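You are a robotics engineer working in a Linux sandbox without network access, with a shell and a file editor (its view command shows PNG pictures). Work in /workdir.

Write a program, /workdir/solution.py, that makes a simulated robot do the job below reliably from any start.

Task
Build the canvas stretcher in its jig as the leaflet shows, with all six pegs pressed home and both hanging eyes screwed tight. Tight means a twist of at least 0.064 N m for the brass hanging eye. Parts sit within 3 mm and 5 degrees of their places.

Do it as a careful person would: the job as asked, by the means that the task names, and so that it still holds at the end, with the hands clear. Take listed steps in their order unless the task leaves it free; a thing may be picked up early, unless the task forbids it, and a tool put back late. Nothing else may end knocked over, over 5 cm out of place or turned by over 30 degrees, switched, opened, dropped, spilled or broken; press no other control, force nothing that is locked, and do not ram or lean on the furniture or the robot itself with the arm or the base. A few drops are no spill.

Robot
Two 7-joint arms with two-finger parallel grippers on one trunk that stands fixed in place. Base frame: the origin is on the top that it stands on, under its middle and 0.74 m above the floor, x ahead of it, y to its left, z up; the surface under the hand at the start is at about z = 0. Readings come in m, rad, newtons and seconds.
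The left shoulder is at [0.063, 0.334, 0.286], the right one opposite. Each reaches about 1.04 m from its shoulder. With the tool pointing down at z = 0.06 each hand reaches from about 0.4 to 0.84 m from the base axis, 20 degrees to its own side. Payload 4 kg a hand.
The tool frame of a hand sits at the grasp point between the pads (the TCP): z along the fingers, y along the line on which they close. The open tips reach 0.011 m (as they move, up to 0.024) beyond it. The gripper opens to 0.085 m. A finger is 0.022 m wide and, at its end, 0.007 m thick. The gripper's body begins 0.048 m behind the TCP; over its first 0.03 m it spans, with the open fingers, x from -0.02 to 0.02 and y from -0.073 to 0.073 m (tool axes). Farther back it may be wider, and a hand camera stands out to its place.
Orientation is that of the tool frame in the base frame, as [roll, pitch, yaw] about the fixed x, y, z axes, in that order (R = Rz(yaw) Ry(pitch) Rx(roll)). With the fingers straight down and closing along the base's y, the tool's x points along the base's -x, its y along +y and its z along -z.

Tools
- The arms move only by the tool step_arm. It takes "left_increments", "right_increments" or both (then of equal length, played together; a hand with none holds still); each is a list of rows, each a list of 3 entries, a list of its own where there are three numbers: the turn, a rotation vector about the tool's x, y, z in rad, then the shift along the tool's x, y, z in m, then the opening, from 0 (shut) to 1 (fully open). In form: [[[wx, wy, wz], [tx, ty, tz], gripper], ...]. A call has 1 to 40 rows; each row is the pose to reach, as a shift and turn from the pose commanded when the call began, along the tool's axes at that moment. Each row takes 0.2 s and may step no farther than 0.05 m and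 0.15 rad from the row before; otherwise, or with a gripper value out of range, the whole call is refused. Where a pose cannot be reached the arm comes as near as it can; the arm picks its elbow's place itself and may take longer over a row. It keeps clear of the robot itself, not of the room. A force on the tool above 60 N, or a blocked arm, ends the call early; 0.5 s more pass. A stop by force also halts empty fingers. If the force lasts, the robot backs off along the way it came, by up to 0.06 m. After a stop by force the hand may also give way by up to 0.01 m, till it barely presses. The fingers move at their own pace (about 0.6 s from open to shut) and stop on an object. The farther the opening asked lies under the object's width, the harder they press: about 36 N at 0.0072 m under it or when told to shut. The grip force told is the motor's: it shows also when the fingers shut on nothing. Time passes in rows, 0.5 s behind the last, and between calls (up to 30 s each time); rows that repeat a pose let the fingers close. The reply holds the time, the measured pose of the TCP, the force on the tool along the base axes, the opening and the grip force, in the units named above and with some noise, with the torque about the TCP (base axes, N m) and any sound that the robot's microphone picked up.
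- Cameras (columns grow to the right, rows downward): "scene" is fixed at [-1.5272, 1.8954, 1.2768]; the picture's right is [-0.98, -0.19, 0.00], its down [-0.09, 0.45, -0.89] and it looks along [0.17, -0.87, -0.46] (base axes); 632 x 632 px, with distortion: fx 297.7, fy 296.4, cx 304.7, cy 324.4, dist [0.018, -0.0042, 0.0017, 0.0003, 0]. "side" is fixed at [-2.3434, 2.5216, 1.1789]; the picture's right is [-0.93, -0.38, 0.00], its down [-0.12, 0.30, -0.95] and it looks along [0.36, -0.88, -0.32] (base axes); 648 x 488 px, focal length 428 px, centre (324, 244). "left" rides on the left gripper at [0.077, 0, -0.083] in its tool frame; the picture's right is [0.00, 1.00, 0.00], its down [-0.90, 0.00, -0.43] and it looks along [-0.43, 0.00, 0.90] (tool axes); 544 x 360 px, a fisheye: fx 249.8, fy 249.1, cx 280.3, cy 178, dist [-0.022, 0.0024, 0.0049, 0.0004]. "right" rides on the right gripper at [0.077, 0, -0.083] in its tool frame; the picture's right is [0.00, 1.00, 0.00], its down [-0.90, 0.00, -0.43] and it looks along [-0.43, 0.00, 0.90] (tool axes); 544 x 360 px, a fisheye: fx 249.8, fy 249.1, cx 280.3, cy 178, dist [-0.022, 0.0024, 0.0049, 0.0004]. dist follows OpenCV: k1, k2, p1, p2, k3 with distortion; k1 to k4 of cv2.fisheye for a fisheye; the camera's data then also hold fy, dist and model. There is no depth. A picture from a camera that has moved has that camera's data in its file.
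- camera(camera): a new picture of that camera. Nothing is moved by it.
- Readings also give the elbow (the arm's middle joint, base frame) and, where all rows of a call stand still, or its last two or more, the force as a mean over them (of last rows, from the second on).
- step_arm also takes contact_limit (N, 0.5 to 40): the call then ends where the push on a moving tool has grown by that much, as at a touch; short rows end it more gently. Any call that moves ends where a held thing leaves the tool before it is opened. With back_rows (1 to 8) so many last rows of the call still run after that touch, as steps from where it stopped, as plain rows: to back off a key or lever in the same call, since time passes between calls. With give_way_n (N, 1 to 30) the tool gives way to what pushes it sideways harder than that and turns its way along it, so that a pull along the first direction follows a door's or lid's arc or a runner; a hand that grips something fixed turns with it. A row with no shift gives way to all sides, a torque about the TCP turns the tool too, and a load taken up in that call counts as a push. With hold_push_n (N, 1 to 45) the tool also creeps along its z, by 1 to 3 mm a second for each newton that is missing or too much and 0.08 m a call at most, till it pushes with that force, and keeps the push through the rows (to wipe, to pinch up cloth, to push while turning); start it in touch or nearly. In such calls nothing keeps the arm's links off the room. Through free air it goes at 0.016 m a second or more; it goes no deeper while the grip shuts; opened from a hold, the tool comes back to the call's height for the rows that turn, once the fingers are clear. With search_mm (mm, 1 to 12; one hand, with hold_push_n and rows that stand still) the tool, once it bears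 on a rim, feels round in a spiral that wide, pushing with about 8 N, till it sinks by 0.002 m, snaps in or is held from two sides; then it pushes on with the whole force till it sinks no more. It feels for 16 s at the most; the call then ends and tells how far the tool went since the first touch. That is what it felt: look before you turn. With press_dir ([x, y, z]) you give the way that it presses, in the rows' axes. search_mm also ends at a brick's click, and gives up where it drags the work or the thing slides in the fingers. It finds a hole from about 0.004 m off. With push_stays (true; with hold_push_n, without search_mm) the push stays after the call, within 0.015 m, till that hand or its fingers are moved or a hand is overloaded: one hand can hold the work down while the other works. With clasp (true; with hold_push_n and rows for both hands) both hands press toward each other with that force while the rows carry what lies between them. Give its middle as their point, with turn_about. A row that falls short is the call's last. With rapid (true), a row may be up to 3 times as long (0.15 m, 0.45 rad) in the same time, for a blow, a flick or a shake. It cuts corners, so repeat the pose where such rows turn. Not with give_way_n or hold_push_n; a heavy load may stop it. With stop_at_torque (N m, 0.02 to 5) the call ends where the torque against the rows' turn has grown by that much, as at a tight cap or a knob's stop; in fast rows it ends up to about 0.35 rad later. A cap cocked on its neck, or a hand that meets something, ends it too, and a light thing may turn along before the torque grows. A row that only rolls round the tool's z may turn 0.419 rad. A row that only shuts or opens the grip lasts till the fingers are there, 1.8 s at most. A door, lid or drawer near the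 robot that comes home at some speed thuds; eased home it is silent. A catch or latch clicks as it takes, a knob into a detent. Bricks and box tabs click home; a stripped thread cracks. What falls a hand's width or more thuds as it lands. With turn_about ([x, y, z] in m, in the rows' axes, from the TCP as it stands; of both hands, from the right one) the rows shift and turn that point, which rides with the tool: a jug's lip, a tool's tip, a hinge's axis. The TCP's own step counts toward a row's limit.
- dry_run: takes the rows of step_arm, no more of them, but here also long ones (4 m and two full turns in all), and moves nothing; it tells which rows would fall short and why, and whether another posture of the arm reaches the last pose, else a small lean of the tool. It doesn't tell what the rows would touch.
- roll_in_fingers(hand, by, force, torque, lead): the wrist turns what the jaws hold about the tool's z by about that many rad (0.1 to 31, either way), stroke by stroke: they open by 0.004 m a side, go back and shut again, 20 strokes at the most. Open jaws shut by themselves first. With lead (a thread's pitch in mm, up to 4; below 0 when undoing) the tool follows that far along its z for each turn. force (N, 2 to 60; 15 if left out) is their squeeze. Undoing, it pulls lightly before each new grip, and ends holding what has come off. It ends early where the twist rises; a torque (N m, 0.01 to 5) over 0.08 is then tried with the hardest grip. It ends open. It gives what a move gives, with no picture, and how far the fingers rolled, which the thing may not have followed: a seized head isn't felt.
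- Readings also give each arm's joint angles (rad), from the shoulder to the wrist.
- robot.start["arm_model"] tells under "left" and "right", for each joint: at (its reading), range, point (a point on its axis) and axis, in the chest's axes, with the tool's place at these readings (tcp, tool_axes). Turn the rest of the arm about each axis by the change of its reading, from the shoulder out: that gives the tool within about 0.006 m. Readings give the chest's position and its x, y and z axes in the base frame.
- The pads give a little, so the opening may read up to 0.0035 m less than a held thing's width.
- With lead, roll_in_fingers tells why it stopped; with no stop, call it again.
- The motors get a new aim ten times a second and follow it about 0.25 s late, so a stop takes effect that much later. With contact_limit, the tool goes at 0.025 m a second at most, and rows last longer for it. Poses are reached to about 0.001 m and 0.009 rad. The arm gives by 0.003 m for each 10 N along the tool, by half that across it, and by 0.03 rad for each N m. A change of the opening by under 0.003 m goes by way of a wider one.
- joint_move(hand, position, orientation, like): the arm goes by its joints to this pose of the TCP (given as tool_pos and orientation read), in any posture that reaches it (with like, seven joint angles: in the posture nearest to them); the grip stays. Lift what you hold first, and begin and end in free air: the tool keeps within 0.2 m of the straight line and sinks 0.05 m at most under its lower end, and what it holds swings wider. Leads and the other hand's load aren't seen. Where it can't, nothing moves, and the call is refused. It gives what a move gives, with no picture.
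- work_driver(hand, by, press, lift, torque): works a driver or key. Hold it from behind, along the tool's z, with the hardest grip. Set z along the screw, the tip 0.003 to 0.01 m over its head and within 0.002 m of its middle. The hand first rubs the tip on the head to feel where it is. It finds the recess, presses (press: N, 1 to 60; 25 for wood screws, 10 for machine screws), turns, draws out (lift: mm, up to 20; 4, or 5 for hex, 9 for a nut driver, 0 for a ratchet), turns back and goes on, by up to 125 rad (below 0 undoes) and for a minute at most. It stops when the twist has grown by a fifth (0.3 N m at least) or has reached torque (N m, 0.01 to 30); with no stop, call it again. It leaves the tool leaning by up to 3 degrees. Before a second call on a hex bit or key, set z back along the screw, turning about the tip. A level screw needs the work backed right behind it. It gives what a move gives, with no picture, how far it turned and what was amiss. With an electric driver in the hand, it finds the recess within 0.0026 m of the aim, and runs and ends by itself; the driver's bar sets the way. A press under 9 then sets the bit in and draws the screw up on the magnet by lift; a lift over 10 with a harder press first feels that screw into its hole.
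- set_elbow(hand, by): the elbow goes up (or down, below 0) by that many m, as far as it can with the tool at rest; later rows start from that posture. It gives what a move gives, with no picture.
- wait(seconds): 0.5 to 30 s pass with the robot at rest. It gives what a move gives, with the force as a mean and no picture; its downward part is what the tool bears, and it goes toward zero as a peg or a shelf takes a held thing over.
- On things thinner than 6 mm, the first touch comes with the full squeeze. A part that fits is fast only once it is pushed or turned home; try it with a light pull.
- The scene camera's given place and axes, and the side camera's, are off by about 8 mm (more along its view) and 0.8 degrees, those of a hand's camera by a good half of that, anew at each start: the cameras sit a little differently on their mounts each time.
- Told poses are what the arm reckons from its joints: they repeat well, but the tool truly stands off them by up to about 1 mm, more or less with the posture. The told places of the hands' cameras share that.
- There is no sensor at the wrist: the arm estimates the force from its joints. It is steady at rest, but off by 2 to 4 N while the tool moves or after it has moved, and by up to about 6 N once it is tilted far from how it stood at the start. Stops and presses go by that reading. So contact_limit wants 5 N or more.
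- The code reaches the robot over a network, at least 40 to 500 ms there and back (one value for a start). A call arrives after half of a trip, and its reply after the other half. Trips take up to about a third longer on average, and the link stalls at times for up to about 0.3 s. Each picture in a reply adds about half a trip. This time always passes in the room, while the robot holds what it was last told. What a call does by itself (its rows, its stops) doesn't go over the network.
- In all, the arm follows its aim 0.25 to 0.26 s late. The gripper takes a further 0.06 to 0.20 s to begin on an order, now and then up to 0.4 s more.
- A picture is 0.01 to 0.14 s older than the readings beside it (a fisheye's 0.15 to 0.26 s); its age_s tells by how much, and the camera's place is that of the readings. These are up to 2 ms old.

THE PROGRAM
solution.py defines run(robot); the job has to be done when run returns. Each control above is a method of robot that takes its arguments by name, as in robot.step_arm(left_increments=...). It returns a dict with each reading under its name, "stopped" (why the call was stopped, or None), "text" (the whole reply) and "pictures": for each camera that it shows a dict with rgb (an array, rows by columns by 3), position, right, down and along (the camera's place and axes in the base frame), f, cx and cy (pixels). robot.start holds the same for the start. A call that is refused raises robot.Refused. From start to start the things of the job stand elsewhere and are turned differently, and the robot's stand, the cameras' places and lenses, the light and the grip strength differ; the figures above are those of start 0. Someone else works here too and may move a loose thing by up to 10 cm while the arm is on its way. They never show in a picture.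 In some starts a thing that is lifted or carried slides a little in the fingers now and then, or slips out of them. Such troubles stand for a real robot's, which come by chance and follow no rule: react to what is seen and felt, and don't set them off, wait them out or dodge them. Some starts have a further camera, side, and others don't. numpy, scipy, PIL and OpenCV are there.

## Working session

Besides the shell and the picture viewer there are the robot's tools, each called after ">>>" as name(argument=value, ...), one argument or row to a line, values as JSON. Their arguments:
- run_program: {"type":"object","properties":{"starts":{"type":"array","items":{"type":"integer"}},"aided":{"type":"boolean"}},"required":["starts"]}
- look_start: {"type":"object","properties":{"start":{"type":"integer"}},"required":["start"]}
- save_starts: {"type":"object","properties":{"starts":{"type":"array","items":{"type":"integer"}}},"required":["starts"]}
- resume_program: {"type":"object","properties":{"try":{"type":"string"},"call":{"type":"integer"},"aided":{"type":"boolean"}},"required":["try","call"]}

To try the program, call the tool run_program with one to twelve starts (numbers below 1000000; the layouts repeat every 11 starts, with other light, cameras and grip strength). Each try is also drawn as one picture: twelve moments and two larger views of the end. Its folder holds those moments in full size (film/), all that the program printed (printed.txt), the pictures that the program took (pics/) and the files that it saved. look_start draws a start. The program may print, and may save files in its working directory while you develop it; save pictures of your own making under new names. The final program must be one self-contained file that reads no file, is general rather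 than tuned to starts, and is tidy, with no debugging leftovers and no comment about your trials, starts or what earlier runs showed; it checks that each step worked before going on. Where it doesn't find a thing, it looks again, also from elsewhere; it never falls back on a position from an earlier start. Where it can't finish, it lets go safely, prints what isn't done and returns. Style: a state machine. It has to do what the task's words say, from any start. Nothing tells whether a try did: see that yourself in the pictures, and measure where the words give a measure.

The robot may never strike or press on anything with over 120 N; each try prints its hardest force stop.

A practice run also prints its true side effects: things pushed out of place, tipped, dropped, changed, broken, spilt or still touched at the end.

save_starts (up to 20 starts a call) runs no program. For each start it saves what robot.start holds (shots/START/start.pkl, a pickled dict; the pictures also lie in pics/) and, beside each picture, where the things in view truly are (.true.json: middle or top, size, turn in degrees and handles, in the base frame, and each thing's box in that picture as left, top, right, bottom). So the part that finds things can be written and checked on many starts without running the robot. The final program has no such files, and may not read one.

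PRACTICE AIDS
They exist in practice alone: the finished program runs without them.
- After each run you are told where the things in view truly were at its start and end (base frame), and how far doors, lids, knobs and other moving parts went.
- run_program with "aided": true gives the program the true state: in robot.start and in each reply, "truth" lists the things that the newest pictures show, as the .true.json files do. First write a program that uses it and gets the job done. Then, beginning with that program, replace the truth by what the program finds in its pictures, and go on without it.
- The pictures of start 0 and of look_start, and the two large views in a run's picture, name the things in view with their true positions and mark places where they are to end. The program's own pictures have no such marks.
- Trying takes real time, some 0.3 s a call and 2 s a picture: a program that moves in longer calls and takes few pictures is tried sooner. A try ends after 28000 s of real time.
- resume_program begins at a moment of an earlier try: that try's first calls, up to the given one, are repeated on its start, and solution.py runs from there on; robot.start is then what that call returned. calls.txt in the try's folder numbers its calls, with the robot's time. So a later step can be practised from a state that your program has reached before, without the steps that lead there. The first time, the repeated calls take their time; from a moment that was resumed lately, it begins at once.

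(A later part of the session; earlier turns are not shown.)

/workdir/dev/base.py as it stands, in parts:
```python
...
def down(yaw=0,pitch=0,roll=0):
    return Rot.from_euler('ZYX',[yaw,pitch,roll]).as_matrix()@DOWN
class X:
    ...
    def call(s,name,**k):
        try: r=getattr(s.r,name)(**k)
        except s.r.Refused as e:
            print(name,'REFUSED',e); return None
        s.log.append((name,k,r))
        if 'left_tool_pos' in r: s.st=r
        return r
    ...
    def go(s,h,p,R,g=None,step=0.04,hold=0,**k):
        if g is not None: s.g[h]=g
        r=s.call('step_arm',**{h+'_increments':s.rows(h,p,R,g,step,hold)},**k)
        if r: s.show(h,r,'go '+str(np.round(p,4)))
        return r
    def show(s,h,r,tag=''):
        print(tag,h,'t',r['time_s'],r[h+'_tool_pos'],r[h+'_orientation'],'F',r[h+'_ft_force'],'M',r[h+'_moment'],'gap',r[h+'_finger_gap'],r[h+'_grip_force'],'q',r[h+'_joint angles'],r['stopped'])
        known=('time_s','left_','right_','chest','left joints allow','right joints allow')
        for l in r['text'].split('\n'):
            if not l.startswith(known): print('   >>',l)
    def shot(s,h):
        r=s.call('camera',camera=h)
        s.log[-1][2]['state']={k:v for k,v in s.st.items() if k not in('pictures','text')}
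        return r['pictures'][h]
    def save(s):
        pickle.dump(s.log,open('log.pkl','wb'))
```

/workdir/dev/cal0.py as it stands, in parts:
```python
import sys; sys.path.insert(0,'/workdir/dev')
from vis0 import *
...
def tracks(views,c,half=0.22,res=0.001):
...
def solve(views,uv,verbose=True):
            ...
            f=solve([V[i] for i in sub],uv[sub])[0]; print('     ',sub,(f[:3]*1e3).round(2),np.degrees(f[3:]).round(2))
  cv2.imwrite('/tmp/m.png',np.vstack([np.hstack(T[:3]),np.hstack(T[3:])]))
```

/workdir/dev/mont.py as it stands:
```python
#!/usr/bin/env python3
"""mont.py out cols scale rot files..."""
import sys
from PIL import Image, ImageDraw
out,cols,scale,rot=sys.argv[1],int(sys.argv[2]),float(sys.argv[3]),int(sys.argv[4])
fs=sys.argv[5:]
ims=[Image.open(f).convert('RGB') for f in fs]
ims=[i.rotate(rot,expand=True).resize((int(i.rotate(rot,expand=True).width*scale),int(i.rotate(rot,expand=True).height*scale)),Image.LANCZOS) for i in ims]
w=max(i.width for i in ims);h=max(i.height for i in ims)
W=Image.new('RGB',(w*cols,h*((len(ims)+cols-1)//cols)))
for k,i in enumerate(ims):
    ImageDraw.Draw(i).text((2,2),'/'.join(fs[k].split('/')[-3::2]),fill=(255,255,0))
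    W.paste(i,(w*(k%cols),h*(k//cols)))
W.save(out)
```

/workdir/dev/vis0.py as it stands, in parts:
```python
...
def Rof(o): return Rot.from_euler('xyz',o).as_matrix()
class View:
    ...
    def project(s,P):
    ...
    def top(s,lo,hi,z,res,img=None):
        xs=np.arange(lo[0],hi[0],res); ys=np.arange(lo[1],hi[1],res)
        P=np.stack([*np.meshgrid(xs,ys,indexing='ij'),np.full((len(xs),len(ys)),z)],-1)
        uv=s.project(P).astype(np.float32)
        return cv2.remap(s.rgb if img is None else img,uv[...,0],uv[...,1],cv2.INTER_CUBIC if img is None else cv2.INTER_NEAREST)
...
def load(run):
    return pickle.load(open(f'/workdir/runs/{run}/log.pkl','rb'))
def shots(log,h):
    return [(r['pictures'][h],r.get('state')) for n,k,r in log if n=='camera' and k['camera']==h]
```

```bash
cd /workdir && cat dev/base.py - > solution.py <<'EOF'
def run(robot):
    import io,sys
    sys.stdout=open('out.txt','w')
    x=X(robot)
    def look(h,p,R,g=None):
        x.go(h,p,R,g); r=x.call('wait',seconds=0.5); x.show(h,r,'   wait'); x.shot(h)
    for h,c in (('left',[0.33,0.12]),('right',[0.35,-0.42])):
        c=np.array(c+[0.15])
        for yaw,pitch,d in ((0,0,(0,0,0)),(1.2,0,(0,0,0)),(-0.8,0,(0,0,0)),(0,0,(0.0,0.08,0.06)),(0,0.5,(0.02,-0.06,0.0)),(0,-0.3,(0.05,0,-0.03))):
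            look(h,c+d,down(yaw,pitch))
        x.go(h,c+[0,0,0.05],down())
    h='left'
    for p,yaw,pitch in (([0.24,0.04,0.07],0,0.2),([0.40,0.04,0.07],0,0.2),([0.40,-0.16,0.07],0,0.2),([0.24,-0.16,0.07],0,0.2),([0.3,-0.06,0.18],0,0.43),([0.3,0.04,0.06],1.2,-0.5),([0.33,0.25,0.1],0.8,0.3)):
        look(h,p,down(yaw,pitch))
    x.go(h,[0.33,0.1,0.2],down())
    h='right'
    for p,yaw,pitch in (([0.47,-0.48,0.045],0,0),([0.48,-0.41,0.035],0,0),([0.48,-0.42,0.035],1.2,0),([0.48,-0.44,0.04],1.57,-0.5),([0.48,-0.545,0.06],0,-0.7),([0.48,-0.41,0.04],0,-0.7),([0.36,-0.45,0.08],0,0.3)):
        look(h,p,down(yaw,pitch))
    for g in (0.75,0.5,0.4,0.3,0.2,0.1,0.0):
        look(h,[0.36,-0.45,0.08],down(0,0.3),g)
    # each hand looks at the other
    x.go('right',[0.38,-0.35,0.15],down(0),0.4)
    x.go('left',[0.38,0.0,0.22],down(-1.2,-0.3))
    look('left',[0.38,-0.12,0.25],down(-1.57,-0.9))
    look('left',[0.38,-0.12,0.36],down(-1.57,-1.0))
    x.go('right',[0.38,-0.35,0.15],down(1.57),0.4); x.call('wait',seconds=0.5); x.shot('left')
    look('left',[0.38,-0.12,0.25],down(-1.57,-0.9))
    x.go('right',[0.38,-0.35,0.15],down(1.57),1.0); x.call('wait',seconds=0.5); x.shot('left')
    x.save(); sys.stdout.close(); sys.stdout=sys.__stdout__
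EOF
```

```text
(no output)
```

>>> run_program(
  starts=[0],
)

```text
start 0: the program ran to its end; ended at 186 s after 119 calls; force stops 0; side effects: none; picture: runs/004_start0/film.png
truly, at the start (base frame, m): long stretcher bar middle [0.3, 0.3, 0.015], turned 1.0 degrees; long stretcher bar middle [0.496, 0.398, 0.009], turned 171.0 degrees; narrow cross brace middle [0.303, 0.172, 0.015], turned 1.0 degrees; short stretcher bar middle [0.303, -0.288, 0.015], turned 0.0 degrees; short stretcher bar middle [0.303, -0.35, 0.015], turned 0.0 degrees; wooden peg middle [0.09, -0.511, 0.014], turned 125.0 degrees; wooden peg middle [0.3, -0.52, 0.014], turned -136.0 degrees; wooden peg middle [0.539, -0.311, 0.014], turned 165.0 degrees; wooden peg middle [0.439, -0.48, 0.014], turned -91.0 degrees; wooden peg middle [0.478, -0.482, 0.008], turned 97.0 degrees; wooden peg middle [0.48, -0.545, 0.014], turned -2.0 degrees; brass hanging eye middle [0.477, -0.406, 0.004], turned 168.0 degrees; brass hanging eye middle [0.157, -0.25, 0.004], turned -17.0 degrees; stretcher jig middle [0.303, -0.06, 0.013], turned -90.0 degrees; stretcher leaflet middle [0.593, -0.06, 0.133], turned -90.0 degrees; peg board middle [0.303, -0.385, 0.013], turned -90.0 degrees
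truly, at the end (base frame, m): long stretcher bar middle [0.3, 0.3, 0.015], turned 1.0 degrees; long stretcher bar middle [0.496, 0.398, 0.009], turned 171.0 degrees; narrow cross brace middle [0.303, 0.172, 0.015], turned 1.0 degrees; short stretcher bar middle [0.303, -0.288, 0.015], turned 0.0 degrees; short stretcher bar middle [0.303, -0.35, 0.015], turned 0.0 degrees; wooden peg middle [0.09, -0.511, 0.014], turned 125.0 degrees; wooden peg middle [0.3, -0.52, 0.014], turned -136.0 degrees; wooden peg middle [0.539, -0.311, 0.014], turned 165.0 degrees; wooden peg middle [0.439, -0.48, 0.014], turned -91.0 degrees; wooden peg middle [0.478, -0.482, 0.008], turned 97.0 degrees; wooden peg middle [0.48, -0.545, 0.014], turned -2.0 degrees; brass hanging eye middle [0.477, -0.406, 0.004], turned 168.0 degrees; brass hanging eye middle [0.157, -0.25, 0.004], turned -17.0 degrees; peg board middle [0.303, -0.385, 0.013], turned -90.0 degrees; stretcher jig middle [0.303, -0.06, 0.013], turned -90.0 degrees; stretcher leaflet middle [0.593, -0.06, 0.133], turned -90.0 degrees
truly, parts that move: white picture box front wall turns from 90 (shut) to 0 (open) degrees: -0 at the start, -0 to -0 on the way, -0 at the end; white picture box inner wall turns from 90 (shut) to 0 (open) degrees: 0 at the start, 0 to 0 on the way, 0 at the end
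```

```bash
cd /workdir; ls runs; cut -c1-130 runs/004_start0/out.txt | head -12; grep -n ">>" runs/004_start0/out.txt; grep wait runs/004_start0/out.txt | tail -11 | cut -c1-150; python3 dev/cal0.py 004_start0 | grep fix
```

```text
002_start0
003_start0
003_start10
003_start6
004_start0
go [0.33 0.12 0.15] left t 2.1 [0.3298, 0.1206, 0.1501] [-3.14, 0.0, -3.141] F [-0.1, -1.2, -0.2] M [0.32, 0.0, -0.2] gap 0.0851 0
   wait left t 3.6 [0.33, 0.1201, 0.1503] [3.142, 0.0, -3.141] F [-0.6, -1.4, 0.4] M [0.44, -0.05, -0.15] gap 0.0851 0.2 q [0.325,
go [0.33 0.12 0.15] left t 7.2 [0.3306, 0.1192, 0.1503] [-3.142, 0.003, -1.941] F [-1.3, -0.7, 0.5] M [0.33, -0.02, -0.01] gap 0.0
   wait left t 8.8 [0.3307, 0.1194, 0.1503] [-3.142, 0.003, -1.943] F [-0.8, -1.5, 0.6] M [0.5, 0.04, -0.03] gap 0.0851 0.1 q [0.5
go [0.33 0.12 0.15] left t 13.8 [0.3296, 0.1202, 0.15] [-3.136, 0.003, 2.34] F [-0.5, -1.1, 0.2] M [0.32, -0.23, -0.33] gap 0.0851
   wait left t 15.3 [0.3296, 0.1206, 0.1498] [-3.136, 0.003, 2.344] F [-0.1, -1.9, 0.1] M [0.48, -0.05, -0.27] gap 0.0851 0.1 q [0
go [0.33 0.2  0.21] left t 18.4 [0.33, 0.1996, 0.2104] [3.14, 0.004, 3.138] F [0.7, -0.7, -0.7] M [0.27, 0.15, -0.04] gap 0.0851 0
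   wait left t 19.9 [0.33, 0.1992, 0.2101] [3.138, 0.002, 3.136] F [0.0, -1.6, -0.8] M [0.48, 0.09, -0.12] gap 0.0851 0.0 q [-0.09
go [0.35 0.06 0.15] left t 22.5 [0.35, 0.0605, 0.1496] [3.14, -0.499, -3.14] F [-0.9, -1.1, 0.2] M [0.18, 0.0, -0.3] gap 0.0851 0.
   wait left t 24.0 [0.35, 0.0606, 0.1499] [-3.141, -0.498, -3.14] F [-0.4, -1.2, 0.1] M [0.15, 0.0, -0.41] gap 0.0851 0.1 q [0.19
go [0.38 0.12 0.12] left t 27.2 [0.3803, 0.1199, 0.1198] [-3.142, 0.294, -3.138] F [1.3, -0.5, -1.2] M [0.26, 0.18, -0.06] gap 0.0
   wait left t 28.8 [0.3803, 0.12, 0.1197] [3.14, 0.295, -3.138] F [1.1, -1.1, 0.2] M [0.25, 0.17, 0.0] gap 0.0851 0.2 q [0.609, 0
53:   >> right hand out of reach, approached as far as the arm can: row 4 (row 4: joint 4, 5 at its end (1 is at the shoulder); short by 0.012 m and 0.0 rad)
   wait right t 130.7 [0.3602, -0.4503, 0.0802] [3.141, -0.301, -3.141] F [-1.5, -0.4, -1.7] M [0.05, -0.28, 0.18] gap 0.0851 0.2 q [-0.518, 0.616, -0
   wait right t 134.6 [0.3599, -0.4491, 0.0801] [3.141, -0.301, -3.141] F [-1.1, 0.0, -1.3] M [0.0, -0.15, 0.24] gap 0.064 0.0 q [-0.517, 0.616, -0.31
   wait right t 138.7 [0.3601, -0.45, 0.0801] [3.141, -0.301, -3.141] F [-0.5, -0.2, -1.6] M [-0.05, -0.01, 0.24] gap 0.042 0.1 q [-0.518, 0.616, -0.3
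   wait right t 142.7 [0.3601, -0.4504, 0.079] [3.141, -0.301, -3.141] F [-1.0, 0.3, -1.0] M [-0.11, -0.12, 0.24] gap 0.034 0.1 q [-0.518, 0.618, -0.3
   wait right t 146.7 [0.36, -0.4501, 0.0803] [3.141, -0.301, -3.141] F [-1.0, 0.2, -1.4] M [-0.03, -0.04, 0.17] gap 0.0253 0.0 q [-0.52, 0.616, -0.31
   wait right t 150.6 [0.3599, -0.4501, 0.0803] [3.14, -0.291, -3.14] F [-1.3, 0.2, -0.8] M [-0.11, -0.13, 0.11] gap 0.0173 0.1 q [-0.525, 0.611, -0.3
   wait right t 154.6 [0.36, -0.4501, 0.0803] [3.142, -0.3, 3.141] F [-1.3, 0.5, -1.3] M [-0.17, -0.09, 0.12] gap 0.0084 0.1 q [-0.52, 0.616, -0.312, 
   wait right t 158.4 [0.3598, -0.45, 0.079] [3.142, -0.3, 3.141] F [-1.6, -0.2, -1.3] M [-0.04, -0.19, 0.16] gap 0.0 28.8 q [-0.518, 0.618, -0.312, 1
   wait left t 167.9 [0.3793, -0.1194, 0.2511] [3.135, 0.899, 1.567] F [0.0, -0.5, 0.2] M [0.37, -0.07, -0.16] gap 0.0851 0.1 q [-0.248, 1.07, -1.58, 
   wait left t 171.8 [0.3809, -0.1198, 0.3598] [-3.135, 1.005, 1.574] F [0.1, 0.7, 0.3] M [0.33, 0.02, -0.22] gap 0.0851 0.1 q [-0.286, 1.126, -1.887,
   wait left t 181.3 [0.3802, -0.1203, 0.2497] [-3.138, 0.904, 1.578] F [-0.3, 0.0, 0.9] M [0.59, -0.09, 0.01] gap 0.0851 0.3 q [-0.239, 1.166, -1.662
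004_start0 left n [66 34 41 52 28 36] fix mm [-2.66  3.16  5.57] deg [-0.49  0.16 -0.22] med [0.12, 0.15, 0.13, 0.08, 0.08, 0.15] 0.4
004_start0 right n [64 39 32 38 20 35] fix mm [0.29 0.32 3.43] deg [-0.27  0.34  0.41] med [0.15, 0.15, 0.21, 0.08, 0.11, 0.23] 0.3
```

```bash
cd /workdir && cat > /tmp/t.py <<'EOF'
import sys; sys.path.insert(0,'/workdir/dev')
from cal0 import *
L=load('004_start0'); fx={}
for h,c in (('left',[0.36,0.12]),('right',[0.38,-0.42])):
    V=[View(p) for p,s in shots(L,h)[:6]]; fx[h]=solve(V,tracks(V,c)[0])[0]
pickle.dump(fx,open('/tmp/fx4.pkl','wb'))
V=[View(p,fx['left']) for p,s in shots(L,'left')]
def grid(im,lo,res,step=0.01):
    im=im.copy()
    for k,ax in ((0,0),(1,1)):
        n=im.shape[k]
        for v in np.arange(np.ceil(lo[k]/step)*step,lo[k]+n*res,step):
            i=int(round((v-lo[k])/res))
            if k==0: cv2.line(im,(0,i),(12,i),(255,0,0)); cv2.putText(im,'%d'%round(v*1e3),(14,i+4),0,0.35,(255,255,0))
            else: cv2.line(im,(i,0),(i,12),(255,0,0)); cv2.putText(im,'%d'%round(v*1e3),(i-10,24),0,0.35,(255,255,0))
    return im
ims=[]
for v,c in zip(V[6:10],([0.215,0.06],[0.39,0.06],[0.39,-0.18],[0.215,-0.18])):
    lo=np.array(c)-0.06; ims.append(grid(v.top(lo,lo+0.11999,0.025,0.0002),lo,0.0002))
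W=np.vstack([np.hstack([ims[3],ims[0]]),np.hstack([ims[2],ims[1]])])
cv2.imwrite('/tmp/m.png',W[...,::-1])
EOF
python3 /tmp/t.py; P=runs/004_start0/pics;  python3 dev/mont.py /tmp/m2.png 2 1.3 180 $(ls $P/*_left.png | tail -5 | sed -n '1p;2p;4p;5p')
```

```text
(no output)
```

View /tmp/m.png

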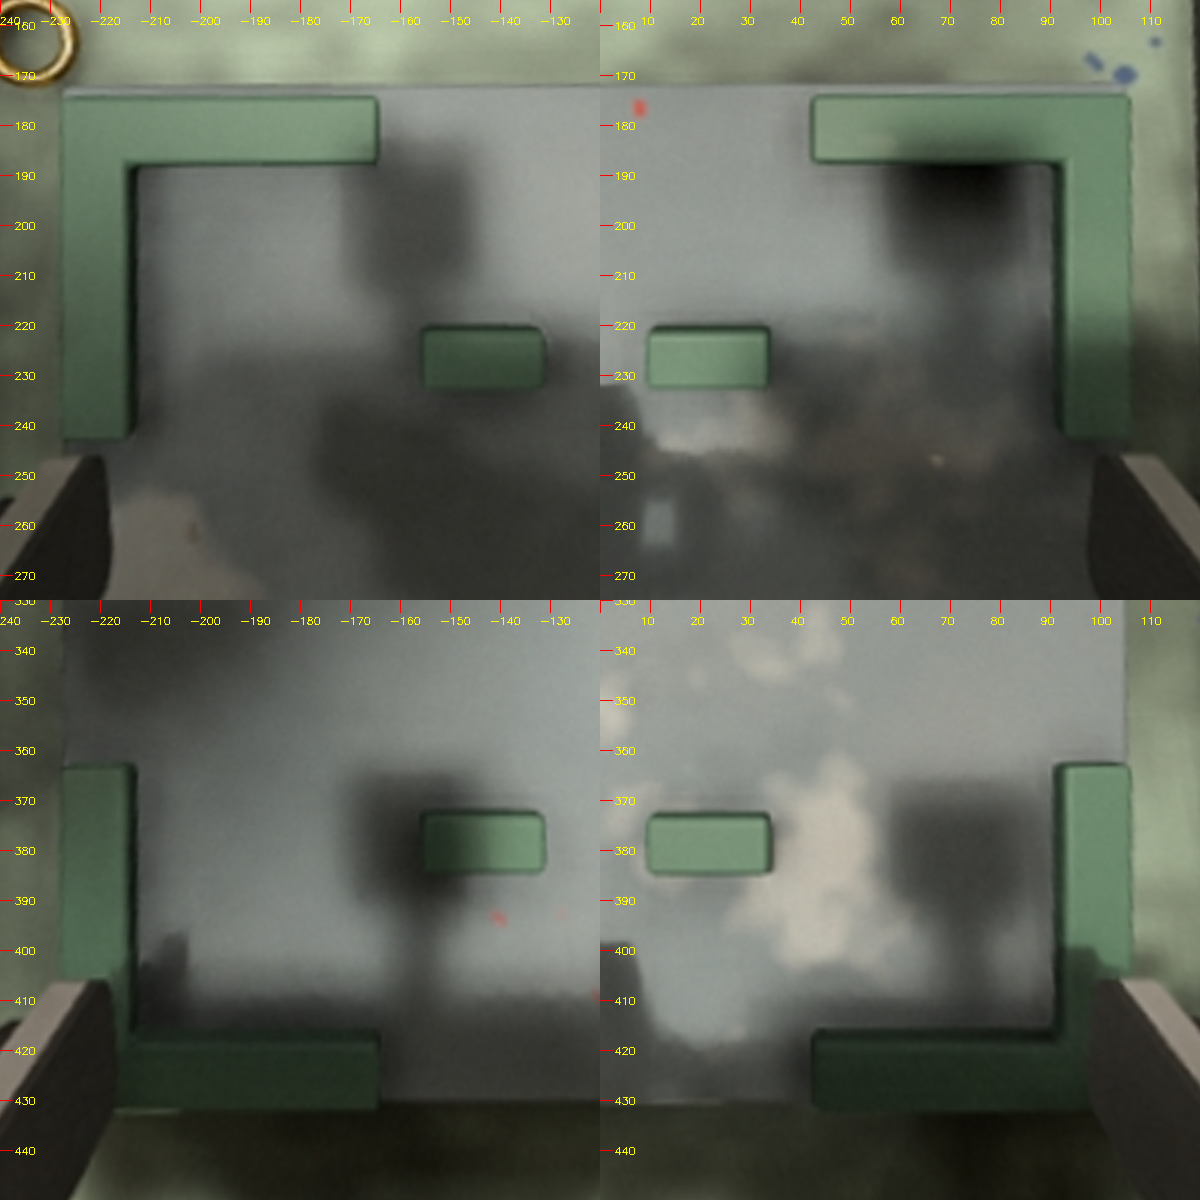

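View /tmp/m2.png

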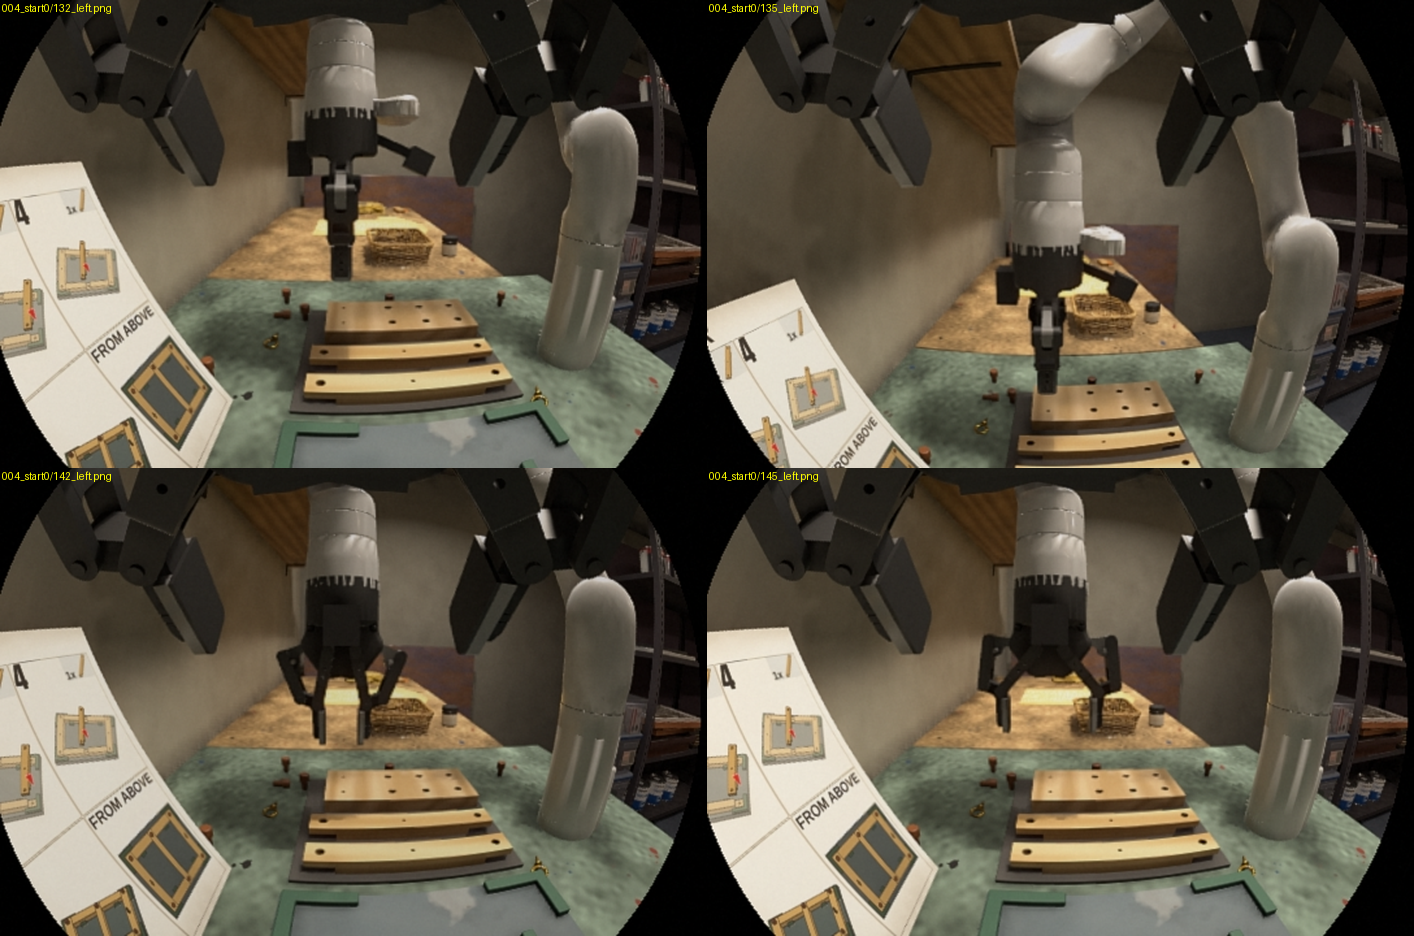

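```bash
cd /workdir && cat >> dev/vis0.py <<'EOF'
def plane_img(v,o,ax_u,ax_v,ru,rv,res,ticks=0.01):
    us=np.arange(ru[0],ru[1]-1e-9,res); vs=np.arange(rv[0],rv[1]-1e-9,res)
    P=np.array(o)+us[None,:,None]*np.array(ax_u)+vs[:,None,None]*np.array(ax_v)
    uv=v.project(P).astype(np.float32); im=cv2.remap(v.rgb,uv[...,0],uv[...,1],cv2.INTER_CUBIC)
    im=(255*(im/255.)**0.7).astype(np.uint8)
    for t in np.arange(np.ceil(ru[0]/ticks)*ticks,ru[1],ticks):
        i=int(round((t-ru[0])/res)); cv2.line(im,(i,0),(i,8),(255,0,0)); cv2.putText(im,'%d'%round(t*1e3),(i-8,20),0,0.33,(255,255,0))
    for t in np.arange(np.ceil(rv[0]/ticks)*ticks,rv[1],ticks):
        i=int(round((t-rv[0])/res)); cv2.line(im,(0,i),(8,i),(255,0,0)); cv2.putText(im,'%d'%round(t*1e3),(10,i+4),0,0.33,(255,255,0))
    return im
def tile(ims,cols,path='/tmp/m.png'):
    h=max(i.shape[0] for i in ims); w=max(i.shape[1] for i in ims)
    W=np.zeros((h*((len(ims)+cols-1)//cols),w*cols,3),np.uint8)
    for k,i in enumerate(ims):
        if i.ndim==2: i=np.dstack([i]*3)
        W[k//cols*h:k//cols*h+i.shape[0],k%cols*w:k%cols*w+i.shape[1]]=i
    cv2.imwrite(path,W[...,::-1])
EOF
cat > /tmp/t.py <<'EOF'
import sys; sys.path.insert(0,'/workdir/dev')
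from cal0 import *
L=load('004_start0'); fx=pickle.load(open('/tmp/fx4.pkl','rb'))
S=shots(L,'left'); ims=[]
for k,ax in ((-5,0),(-2,1),(-1,1)):
    pic,st=S[k]; v=View(pic,fx['left']); R=Rof(st['right_orientation']); p=np.array(st['right_tool_pos'])
    ims.append(plane_img(v,p,R[:,ax],R[:,2],(-0.1,0.12),(-0.22,0.04),0.0005,0.02))
tile(ims,3,'/tmp/m2.png')
V=[View(p,fx['right']) for p,s in shots(L,'right')]
ims=[]
ims.append(plane_img(V[7],[0.477,-0.406,0.003],[0,1,0],[1,0,0],(-0.025,0.025),(-0.02,0.02),0.0001,0.005))
ims.append(plane_img(V[8],[0.477,-0.406,0.003],[0,1,0],[1,0,0],(-0.025,0.025),(-0.02,0.02),0.0001,0.005))
ims.append(plane_img(V[9],[0.478,-0.482,0.008],[0,1,0],[1,0,0],(-0.025,0.025),(-0.02,0.02),0.0001,0.005))
ims.append(plane_img(V[10],[0.48,-0.545,0.0],[0,1,0],[0,0,-1],(-0.025,0.025),(-0.035,0.005),0.0001,0.005))
ims.append(plane_img(V[11],[0.477,-0.406,0.0],[0,1,0],[0,0,-1],(-0.025,0.025),(-0.025,0.015),0.0001,0.005))
ims.append(plane_img(V[12],[0.303,-0.45,0.026],[0,1,0],[1,0,0],(-0.08,0.12),(-0.11,0.11),0.0004,0.02))
tile(ims,3)
EOF
python3 /tmp/t.py
```

```text
(no output)
```

View /tmp/m.png

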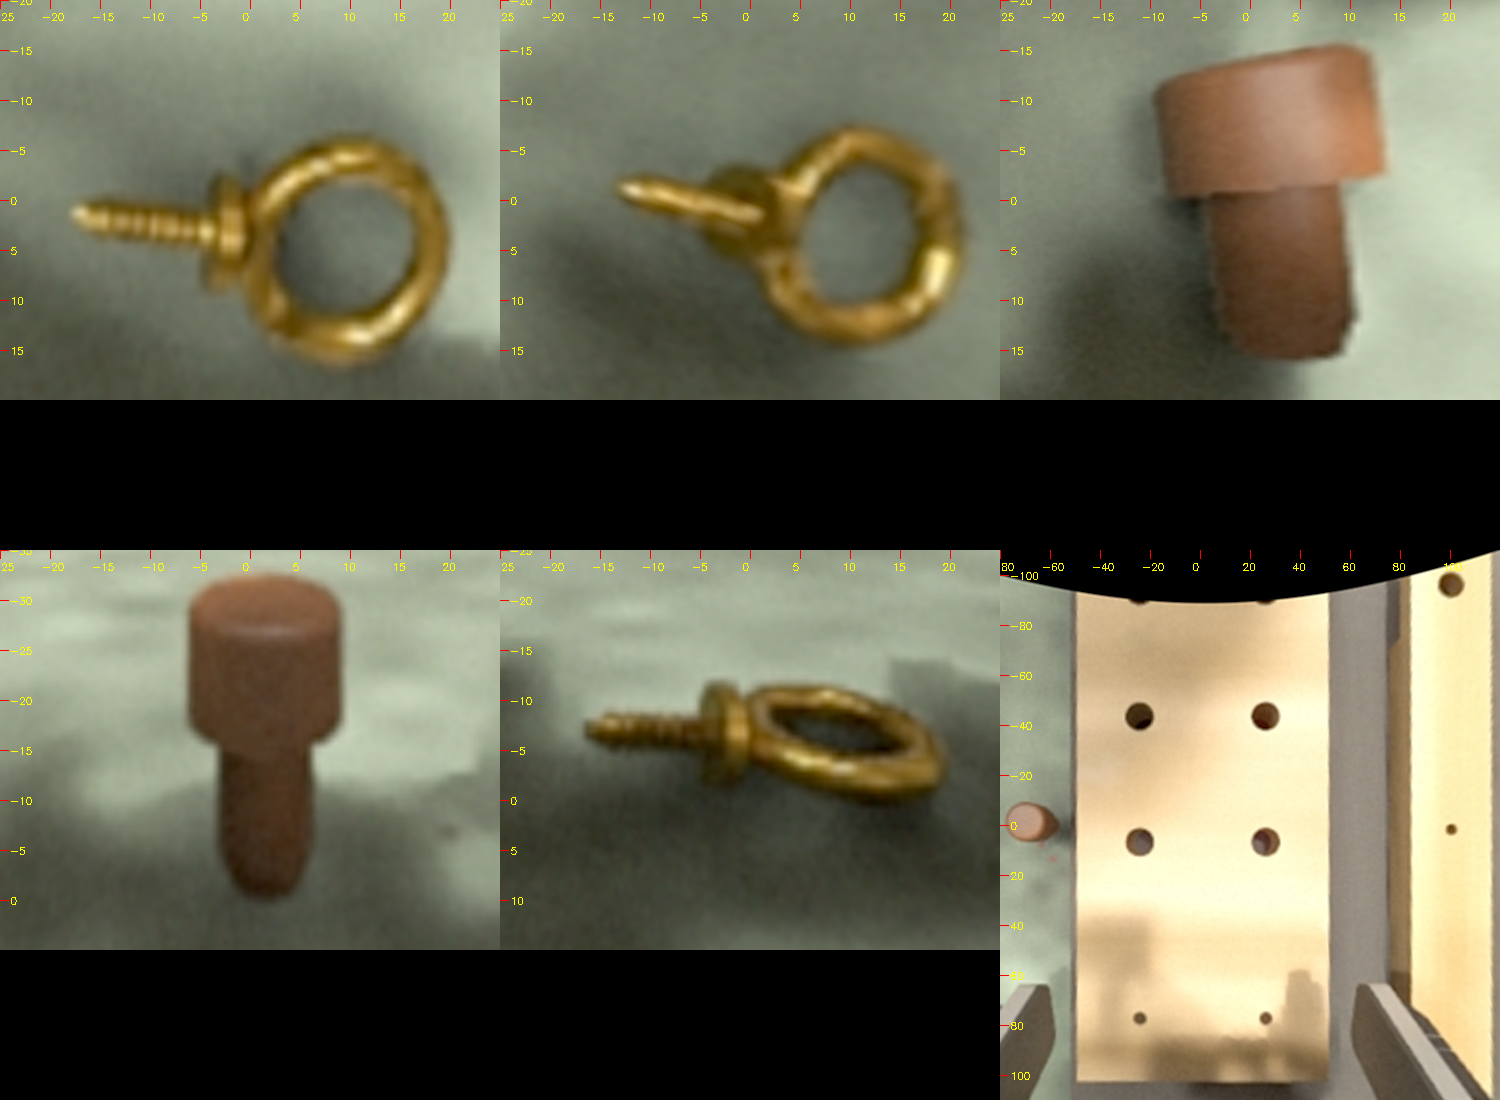

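View /tmp/m2.png

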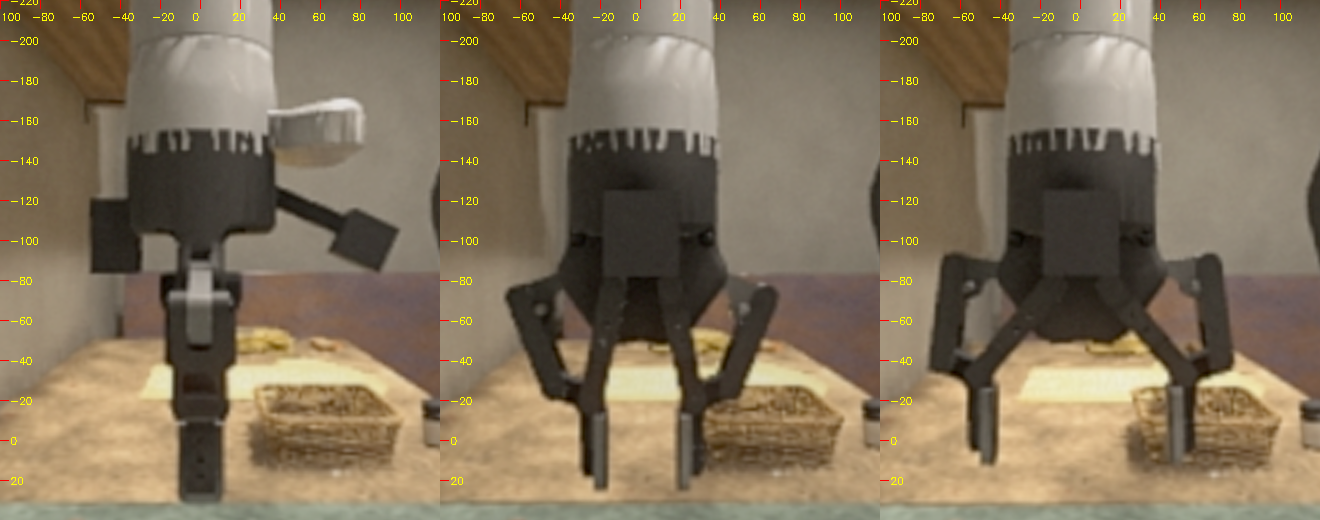

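```bash
cd /workdir && cat > dev/base.py <<'EOF'
import numpy as np, time, pickle, os, sys
from scipy.spatial.transform import Rotation as Rot
def Rof(o): return Rot.from_euler('xyz',o).as_matrix()
DOWN=np.diag([-1.,1,-1])
def down(yaw=0,pitch=0,roll=0):
    return Rot.from_euler('ZYX',[yaw,pitch,roll]).as_matrix()@DOWN
def reach(g): return 0.024-(0.05715-np.sqrt(0.05715**2-(g/2-0.005)**2))
class X:
    def __init__(s,robot):
        s.r=robot; s.st=dict(robot.start); s.log=[]; s.g={'left':1.,'right':1.}; s.out=open('out.txt','w'); s.n=0
        s.log.append(('start',{},dict(robot.start))); s.cmd={h:s.pose(h) for h in s.g}
    def p(s,*a): print(*a,file=s.out,flush=True)
    def call(s,name,**k):
        s.n+=1
        try: r=getattr(s.r,name)(**k)
        except s.r.Refused as e:
            s.p(name,'REFUSED',e); return None
        s.log.append((name,k,r))
        if 'left_tool_pos' in r: s.st=r
        return r
    def do(s,name,h,**k):
        r=s.call(name,hand=h,**k)
        if r: s.show(h,r,name+str(k)); s.cmd[h]=s.pose(h)
        return r
    def pose(s,h): return np.array(s.st[h+'_tool_pos']),Rof(s.st[h+'_orientation'])
    def rows(s,h,p,R,g=None,step=0.04,hold=0):
        if g is None: g=s.g[h]
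        p0,R0=s.cmd[h]
        d=R0.T@(np.array(p)-p0); w=Rot.from_matrix(R0.T@R).as_rotvec()
        n=int(max(np.linalg.norm(d)/step,np.linalg.norm(w)/0.13))+1
        rows=[[list(w*(i+1)/n),list(d*(i+1)/n),g] for i in range(n)]
        return rows+[rows[-1]]*hold
    def go(s,h,p=None,R=None,g=None,step=0.04,hold=0,d=None,**k):
        if p is None: p=s.cmd[h][0]
        if d is not None: p=np.array(p)+d
        if R is None: R=s.cmd[h][1]
        if g is not None: s.g[h]=g
        r=s.call('step_arm',**{h+'_increments':s.rows(h,p,R,g,step,hold)},**k)
        if r:
            s.show(h,r,'go %s %s'%(np.round(p,4),k or ''))
            s.cmd[h]=s.pose(h) if (r['stopped'] or 'hold_push_n' in k or 'give_way_n' in k or 'out of reach' in r['text']) else (np.array(p,float),R)
        return r
    def show(s,h,r,tag=''):
        s.p('#%d'%s.n,tag,h[0],'t',r['time_s'],r[h+'_tool_pos'],'F',r[h+'_ft_force'],'M',r[h+'_moment'],'gap',r[h+'_finger_gap'],r[h+'_grip_force'],r['stopped'] or '')
        known=('time_s','left_','right_','chest','left joints allow','right joints allow')
        for l in r['text'].split('\n'):
            if not l.startswith(known): s.p('   >>',l)
    def shot(s,h,name=None):
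        r=s.call('camera',camera=h)
        s.log[-1][2]['state']={k:v for k,v in s.st.items() if k not in('pictures','text')}
        if name:
            for t in r.get('truth',[]):
                if name in t['name']: s.p('   truth',t['name'],t['centre'],t['yaw'],t['tilt'])
        return r['pictures'][h]
    def save(s):
        pickle.dump(s.log,open('log.pkl','wb'))
EOF
cat dev/base.py - > solution.py <<'EOF'
def run(robot):
    x=X(robot); D=np.radians
    def bar(h,c,z0,yaw,w,off,t,tyaw,dz=0.006):
        u=np.array([np.cos(yaw),np.sin(yaw),0]); p=np.array([*c,z0+dz+reach(w)])+off*u
        x.go(h,p+[0,0,0.05],down(yaw),(w+0.02)/0.085); x.go(h,p); x.go(h,g=0,hold=2)
        x.go(h,d=[0,0,0.05])
        u=np.array([np.cos(tyaw),np.sin(tyaw),0]); p=np.array([*t,0.017+dz+reach(w)])+off*u
        x.go(h,p+[0,0,0.04],down(tyaw)); x.go(h,p+[0,0,0.013],hold=2); x.shot(h)
        x.go(h,p-[0,0,0.006],step=0.003,contact_limit=8)
        x.go(h,hold=3,hold_push_n=15,search_mm=3)
        x.go(h,g=(w+0.012)/0.085,hold=2); x.go(h,d=[0,0,0.09]); x.shot(h,'bar')
    h='left'
    x.go(h,[0.3,0.0,0.1],down(),0); x.go(h,[0.3,0.0,0.05]); x.go(h,[0.3,0,0.03],step=0.003,contact_limit=6); x.go(h,d=[0,0,0.07])
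    bar(h,(0.3,0.3),0.006,D(1),0.032,0.025,(0.303-0.0985,-0.06),D(-90))
    bar(h,(0.496,0.398),0.0,D(-9),0.032,0.025,(0.303+0.0985,-0.06),D(-90))
    bar(h,(0.303,0.172),0.006,D(1),0.024,0.0,(0.303,-0.06),D(0))
    x.go(h,[0.35,0.25,0.2])
    h='right'
    bar(h,(0.303,-0.288),0.006,0,0.032,0.03,(0.303,-0.06+0.1365),0)
    bar(h,(0.303,-0.35),0.006,0,0.032,0.03,(0.303,-0.06-0.1365),0)
    x.go(h,[0.33,-0.06,0.2],down(0,0.43),1,hold=2); x.shot(h,'b')
    x.save()
EOF
```

```text
(no output)
```

>>> run_program(
  starts=[0],
  aided=true,
)

```text
start 0: the program ran to its end; ended at 198 s after 67 calls; force stops 0; side effects: none; picture: runs/005_start0/film.png
truly, at the start (base frame, m): long stretcher bar middle [0.3, 0.3, 0.015], turned 1.0 degrees; long stretcher bar middle [0.496, 0.398, 0.009], turned 171.0 degrees; narrow cross brace middle [0.303, 0.172, 0.015], turned 1.0 degrees; short stretcher bar middle [0.303, -0.288, 0.015], turned 0.0 degrees; short stretcher bar middle [0.303, -0.35, 0.015], turned 0.0 degrees; wooden peg middle [0.09, -0.511, 0.014], turned 125.0 degrees; wooden peg middle [0.3, -0.52, 0.014], turned -136.0 degrees; wooden peg middle [0.539, -0.311, 0.014], turned 165.0 degrees; wooden peg middle [0.439, -0.48, 0.014], turned -91.0 degrees; wooden peg middle [0.478, -0.482, 0.008], turned 97.0 degrees; wooden peg middle [0.48, -0.545, 0.014], turned -2.0 degrees; brass hanging eye middle [0.477, -0.406, 0.004], turned 168.0 degrees; brass hanging eye middle [0.157, -0.25, 0.004], turned -17.0 degrees; stretcher jig middle [0.303, -0.06, 0.013], turned -90.0 degrees; stretcher leaflet middle [0.593, -0.06, 0.133], turned -90.0 degrees; peg board middle [0.303, -0.385, 0.013], turned -90.0 degrees
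truly, at the end (base frame, m): long stretcher bar middle [0.192, -0.058, 0.026], turned -92.0 degrees; long stretcher bar middle [0.552, -0.01, 0.021], turned 103.0 degrees; narrow cross brace middle [0.301, -0.058, 0.026], turned 0.0 degrees; short stretcher bar middle [0.302, -0.282, 0.015], turned 3.0 degrees; short stretcher bar middle [0.302, -0.344, 0.015], turned 4.0 degrees; wooden peg middle [0.09, -0.511, 0.014], turned 125.0 degrees; wooden peg middle [0.3, -0.52, 0.014], turned -136.0 degrees; wooden peg middle [0.46, -0.495, 0.008], turned -170.0 degrees; wooden peg middle [0.478, -0.482, 0.008], turned 97.0 degrees; wooden peg middle [0.485, -0.584, 0.014], turned 17.0 degrees; brass hanging eye middle [0.477, -0.406, 0.004], turned 168.0 degrees; brass hanging eye middle [0.157, -0.25, 0.004], turned -17.0 degrees; stretcher jig middle [0.291, -0.062, 0.013], turned -92.0 degrees; bar board middle [0.302, 0.236, 0.003], turned -89.0 degrees; stretcher leaflet middle [0.498, -0.334, 0.045], turned -77.0 degrees; peg board middle [0.303, -0.385, 0.013], turned -90.0 degrees
truly, parts that move: white picture box front wall turns from 90 (shut) to 0 (open) degrees: -0 at the start, -0 to -0 on the way, -0 at the end; white picture box inner wall turns from 90 (shut) to 0 (open) degrees: 0 at the start, 0 to 0 on the way, 0 at the end
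```

```bash
cd /workdir; grep -E ">>|contact|hold_push|REF" runs/005_start0/out.txt | cut -c1-260; tail -6 runs/005_start0/out.txt; P=runs/005_start0/pics;  python3 dev/mont.py /tmp/m.png 3 1 180 $(ls $P/*.png | tail -11| sed -n '1p;2p;7p;8p;10p;11p')
```

```text
#3 go [0.3  0.   0.03] {'contact_limit': 6} l t 5.5 [0.3001, -0.0004, 0.0409] F [-0.2, -0.7, 1.6] M [0.33, 0.01, -0.18] gap 0.0 29.1 stopped in row 6 (left hand): the force on the tool changed by as much as was asked; the commanded pose now lies on the row's l
   >> stopped in row 6 (left hand): the force on the tool changed by as much as was asked; the commanded pose now lies on the row's line, as far along as the tool got
#12 go [ 0.2045 -0.085   0.0399] {'contact_limit': 8} l t 24.1 [0.2046, -0.0841, 0.0479] F [0.0, -0.9, 0.2] M [0.43, 0.11, -0.26] gap 0.0319 35.7 stopped in row 6 (left hand): the force on the tool changed by as much as was asked; the commanded pose now lies o
   >> stopped in row 6 (left hand): the force on the tool changed by as much as was asked; the commanded pose now lies on the row's line, as far along as the tool got
#13 go [ 0.2046 -0.0841  0.0479] {'hold_push_n': 15, 'search_mm': 3} l t 36.0 [0.2044, -0.0846, 0.0438] F [0.7, -0.3, -0.2] M [0.06, 0.08, -0.23] gap 0.0319 36.2 stopped in row 4 (left hand): it sank and bears again, or is held from two sides; the commanded po
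   >> the left tool went since the first touch: [-0.0006, 0.0, -0.0041]
   >> stopped in row 4 (left hand): it sank and bears again, or is held from two sides; the commanded pose is now the measured one
#24 go [ 0.4015 -0.085   0.0399] {'contact_limit': 8} l t 59.3 [0.4121, -0.0804, 0.0727] F [1.9, 3.4, 3.1] M [0.18, -0.05, 0.25] gap 0.0365 32.8 stopped in row 3 (left hand): the force on the tool changed by as much as was asked; the commanded pose now lies on
   >> stopped in row 3 (left hand): the force on the tool changed by as much as was asked; the commanded pose now lies on the row's line, as far along as the tool got
#25 go [ 0.4121 -0.0804  0.0727] {'hold_push_n': 15, 'search_mm': 3} l t 64.5 [0.4168, -0.0785, 0.0647] F [0.6, -0.2, 1.4] M [0.36, 0.1, 0.42] gap 0.0359 31.4 stopped in row 4 (left hand): it sank and bears again, or is held from two sides; the commanded pose 
   >> the left tool went since the first touch: [0.0045, 0.0016, -0.008]
   >> stopped in row 4 (left hand): it sank and bears again, or is held from two sides; the commanded pose is now the measured one
#36 go [ 0.303  -0.06    0.0406] {'contact_limit': 8} l t 85.2 [0.3035, -0.0595, 0.0544] F [0.9, -0.5, 2.9] M [0.16, 0.26, -0.18] gap 0.0239 35.7 stopped in row 5 (left hand): the force on the tool changed by as much as was asked; the commanded pose now lies o
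   >> stopped in row 5 (left hand): the force on the tool changed by as much as was asked; the commanded pose now lies on the row's line, as far along as the tool got
#37 go [ 0.3035 -0.0595  0.0544] {'hold_push_n': 15, 'search_mm': 3} l t 102.8 [0.304, -0.0563, 0.0534] F [0.0, 2.8, 9.7] M [0.28, -0.17, -0.58] gap 0.0239 35.8 
   >> the left tool went since the first touch: [0.0005, 0.0029, -0.0012]
   >> right hand out of reach, approached as far as the arm can: row 10 (row 10: joint 7 at its end (1 is at the shoulder); short by 0.008 m and 0.0 rad)
   >> right hand out of reach, approached as far as the arm can: row 1 (row 1: joint 7 at its end (1 is at the shoulder); short by 0.024 m and 0.0 rad)
#49 go [0.333  0.0765 0.0399] {'contact_limit': 8} r t 130.4 [0.3319, 0.0695, 0.0695] F [-1.1, 0.6, -1.1] M [-0.16, -0.21, 0.13] gap 0.0296 21.4 
   >> right hand out of reach, approached as far as the arm can: row 5 (row 5: joint 6, 7 at its end (1 is at the shoulder); short by 0.004 m and 0.0 rad)
#50 go [0.3319 0.0695 0.0695] {'hold_push_n': 15, 'search_mm': 3} r t 149.6 [0.3309, 0.0736, 0.0413] F [-4.1, -0.5, 6.9] M [-0.43, -0.09, -0.03] gap 0.0296 21.6 
   >> right hand out of reach, approached as far as the arm can: row 4 (row 4: joint 7 at its end (1 is at the shoulder); short by 0.0 m and 0.0 rad)
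   >> the right tool went since the first touch: [-0.0004, 0.0037, 0.0]
#61 go [ 0.333  -0.1965  0.0399] {'contact_limit': 8} r t 172.7 [0.3379, -0.1969, 0.0542] F [-2.0, 0.9, 4.2] M [-0.23, -0.18, -0.02] gap 0.0293 21.7 stopped in row 4 (right hand): the force on the tool changed by as much as was asked; the commanded pose now li
   >> stopped in row 4 (right hand): the force on the tool changed by as much as was asked; the commanded pose now lies on the row's line, as far along as the tool got
#62 go [ 0.3379 -0.1969  0.0542] {'hold_push_n': 15, 'search_mm': 3} r t 189.9 [0.3365, -0.1936, 0.0523] F [-3.2, -3.3, 7.3] M [-0.17, -0.24, -0.01] gap 0.0293 21.6 
   >> the right tool went since the first touch: [-0.0014, 0.0033, -0.0018]
   truth short stretcher bar [0.302, -0.282, 0.015] 3.0 0
   truth short stretcher bar [0.302, -0.344, 0.015] 4.0 0
   truth brass hanging eye [0.477, -0.406, 0.004] 168.0 97
   truth brass hanging eye [0.157, -0.25, 0.004] -17.0 97
   truth bar board [0.302, 0.236, 0.003] -89.0 0
   truth peg board [0.303, -0.385, 0.013] -90.0 0
```

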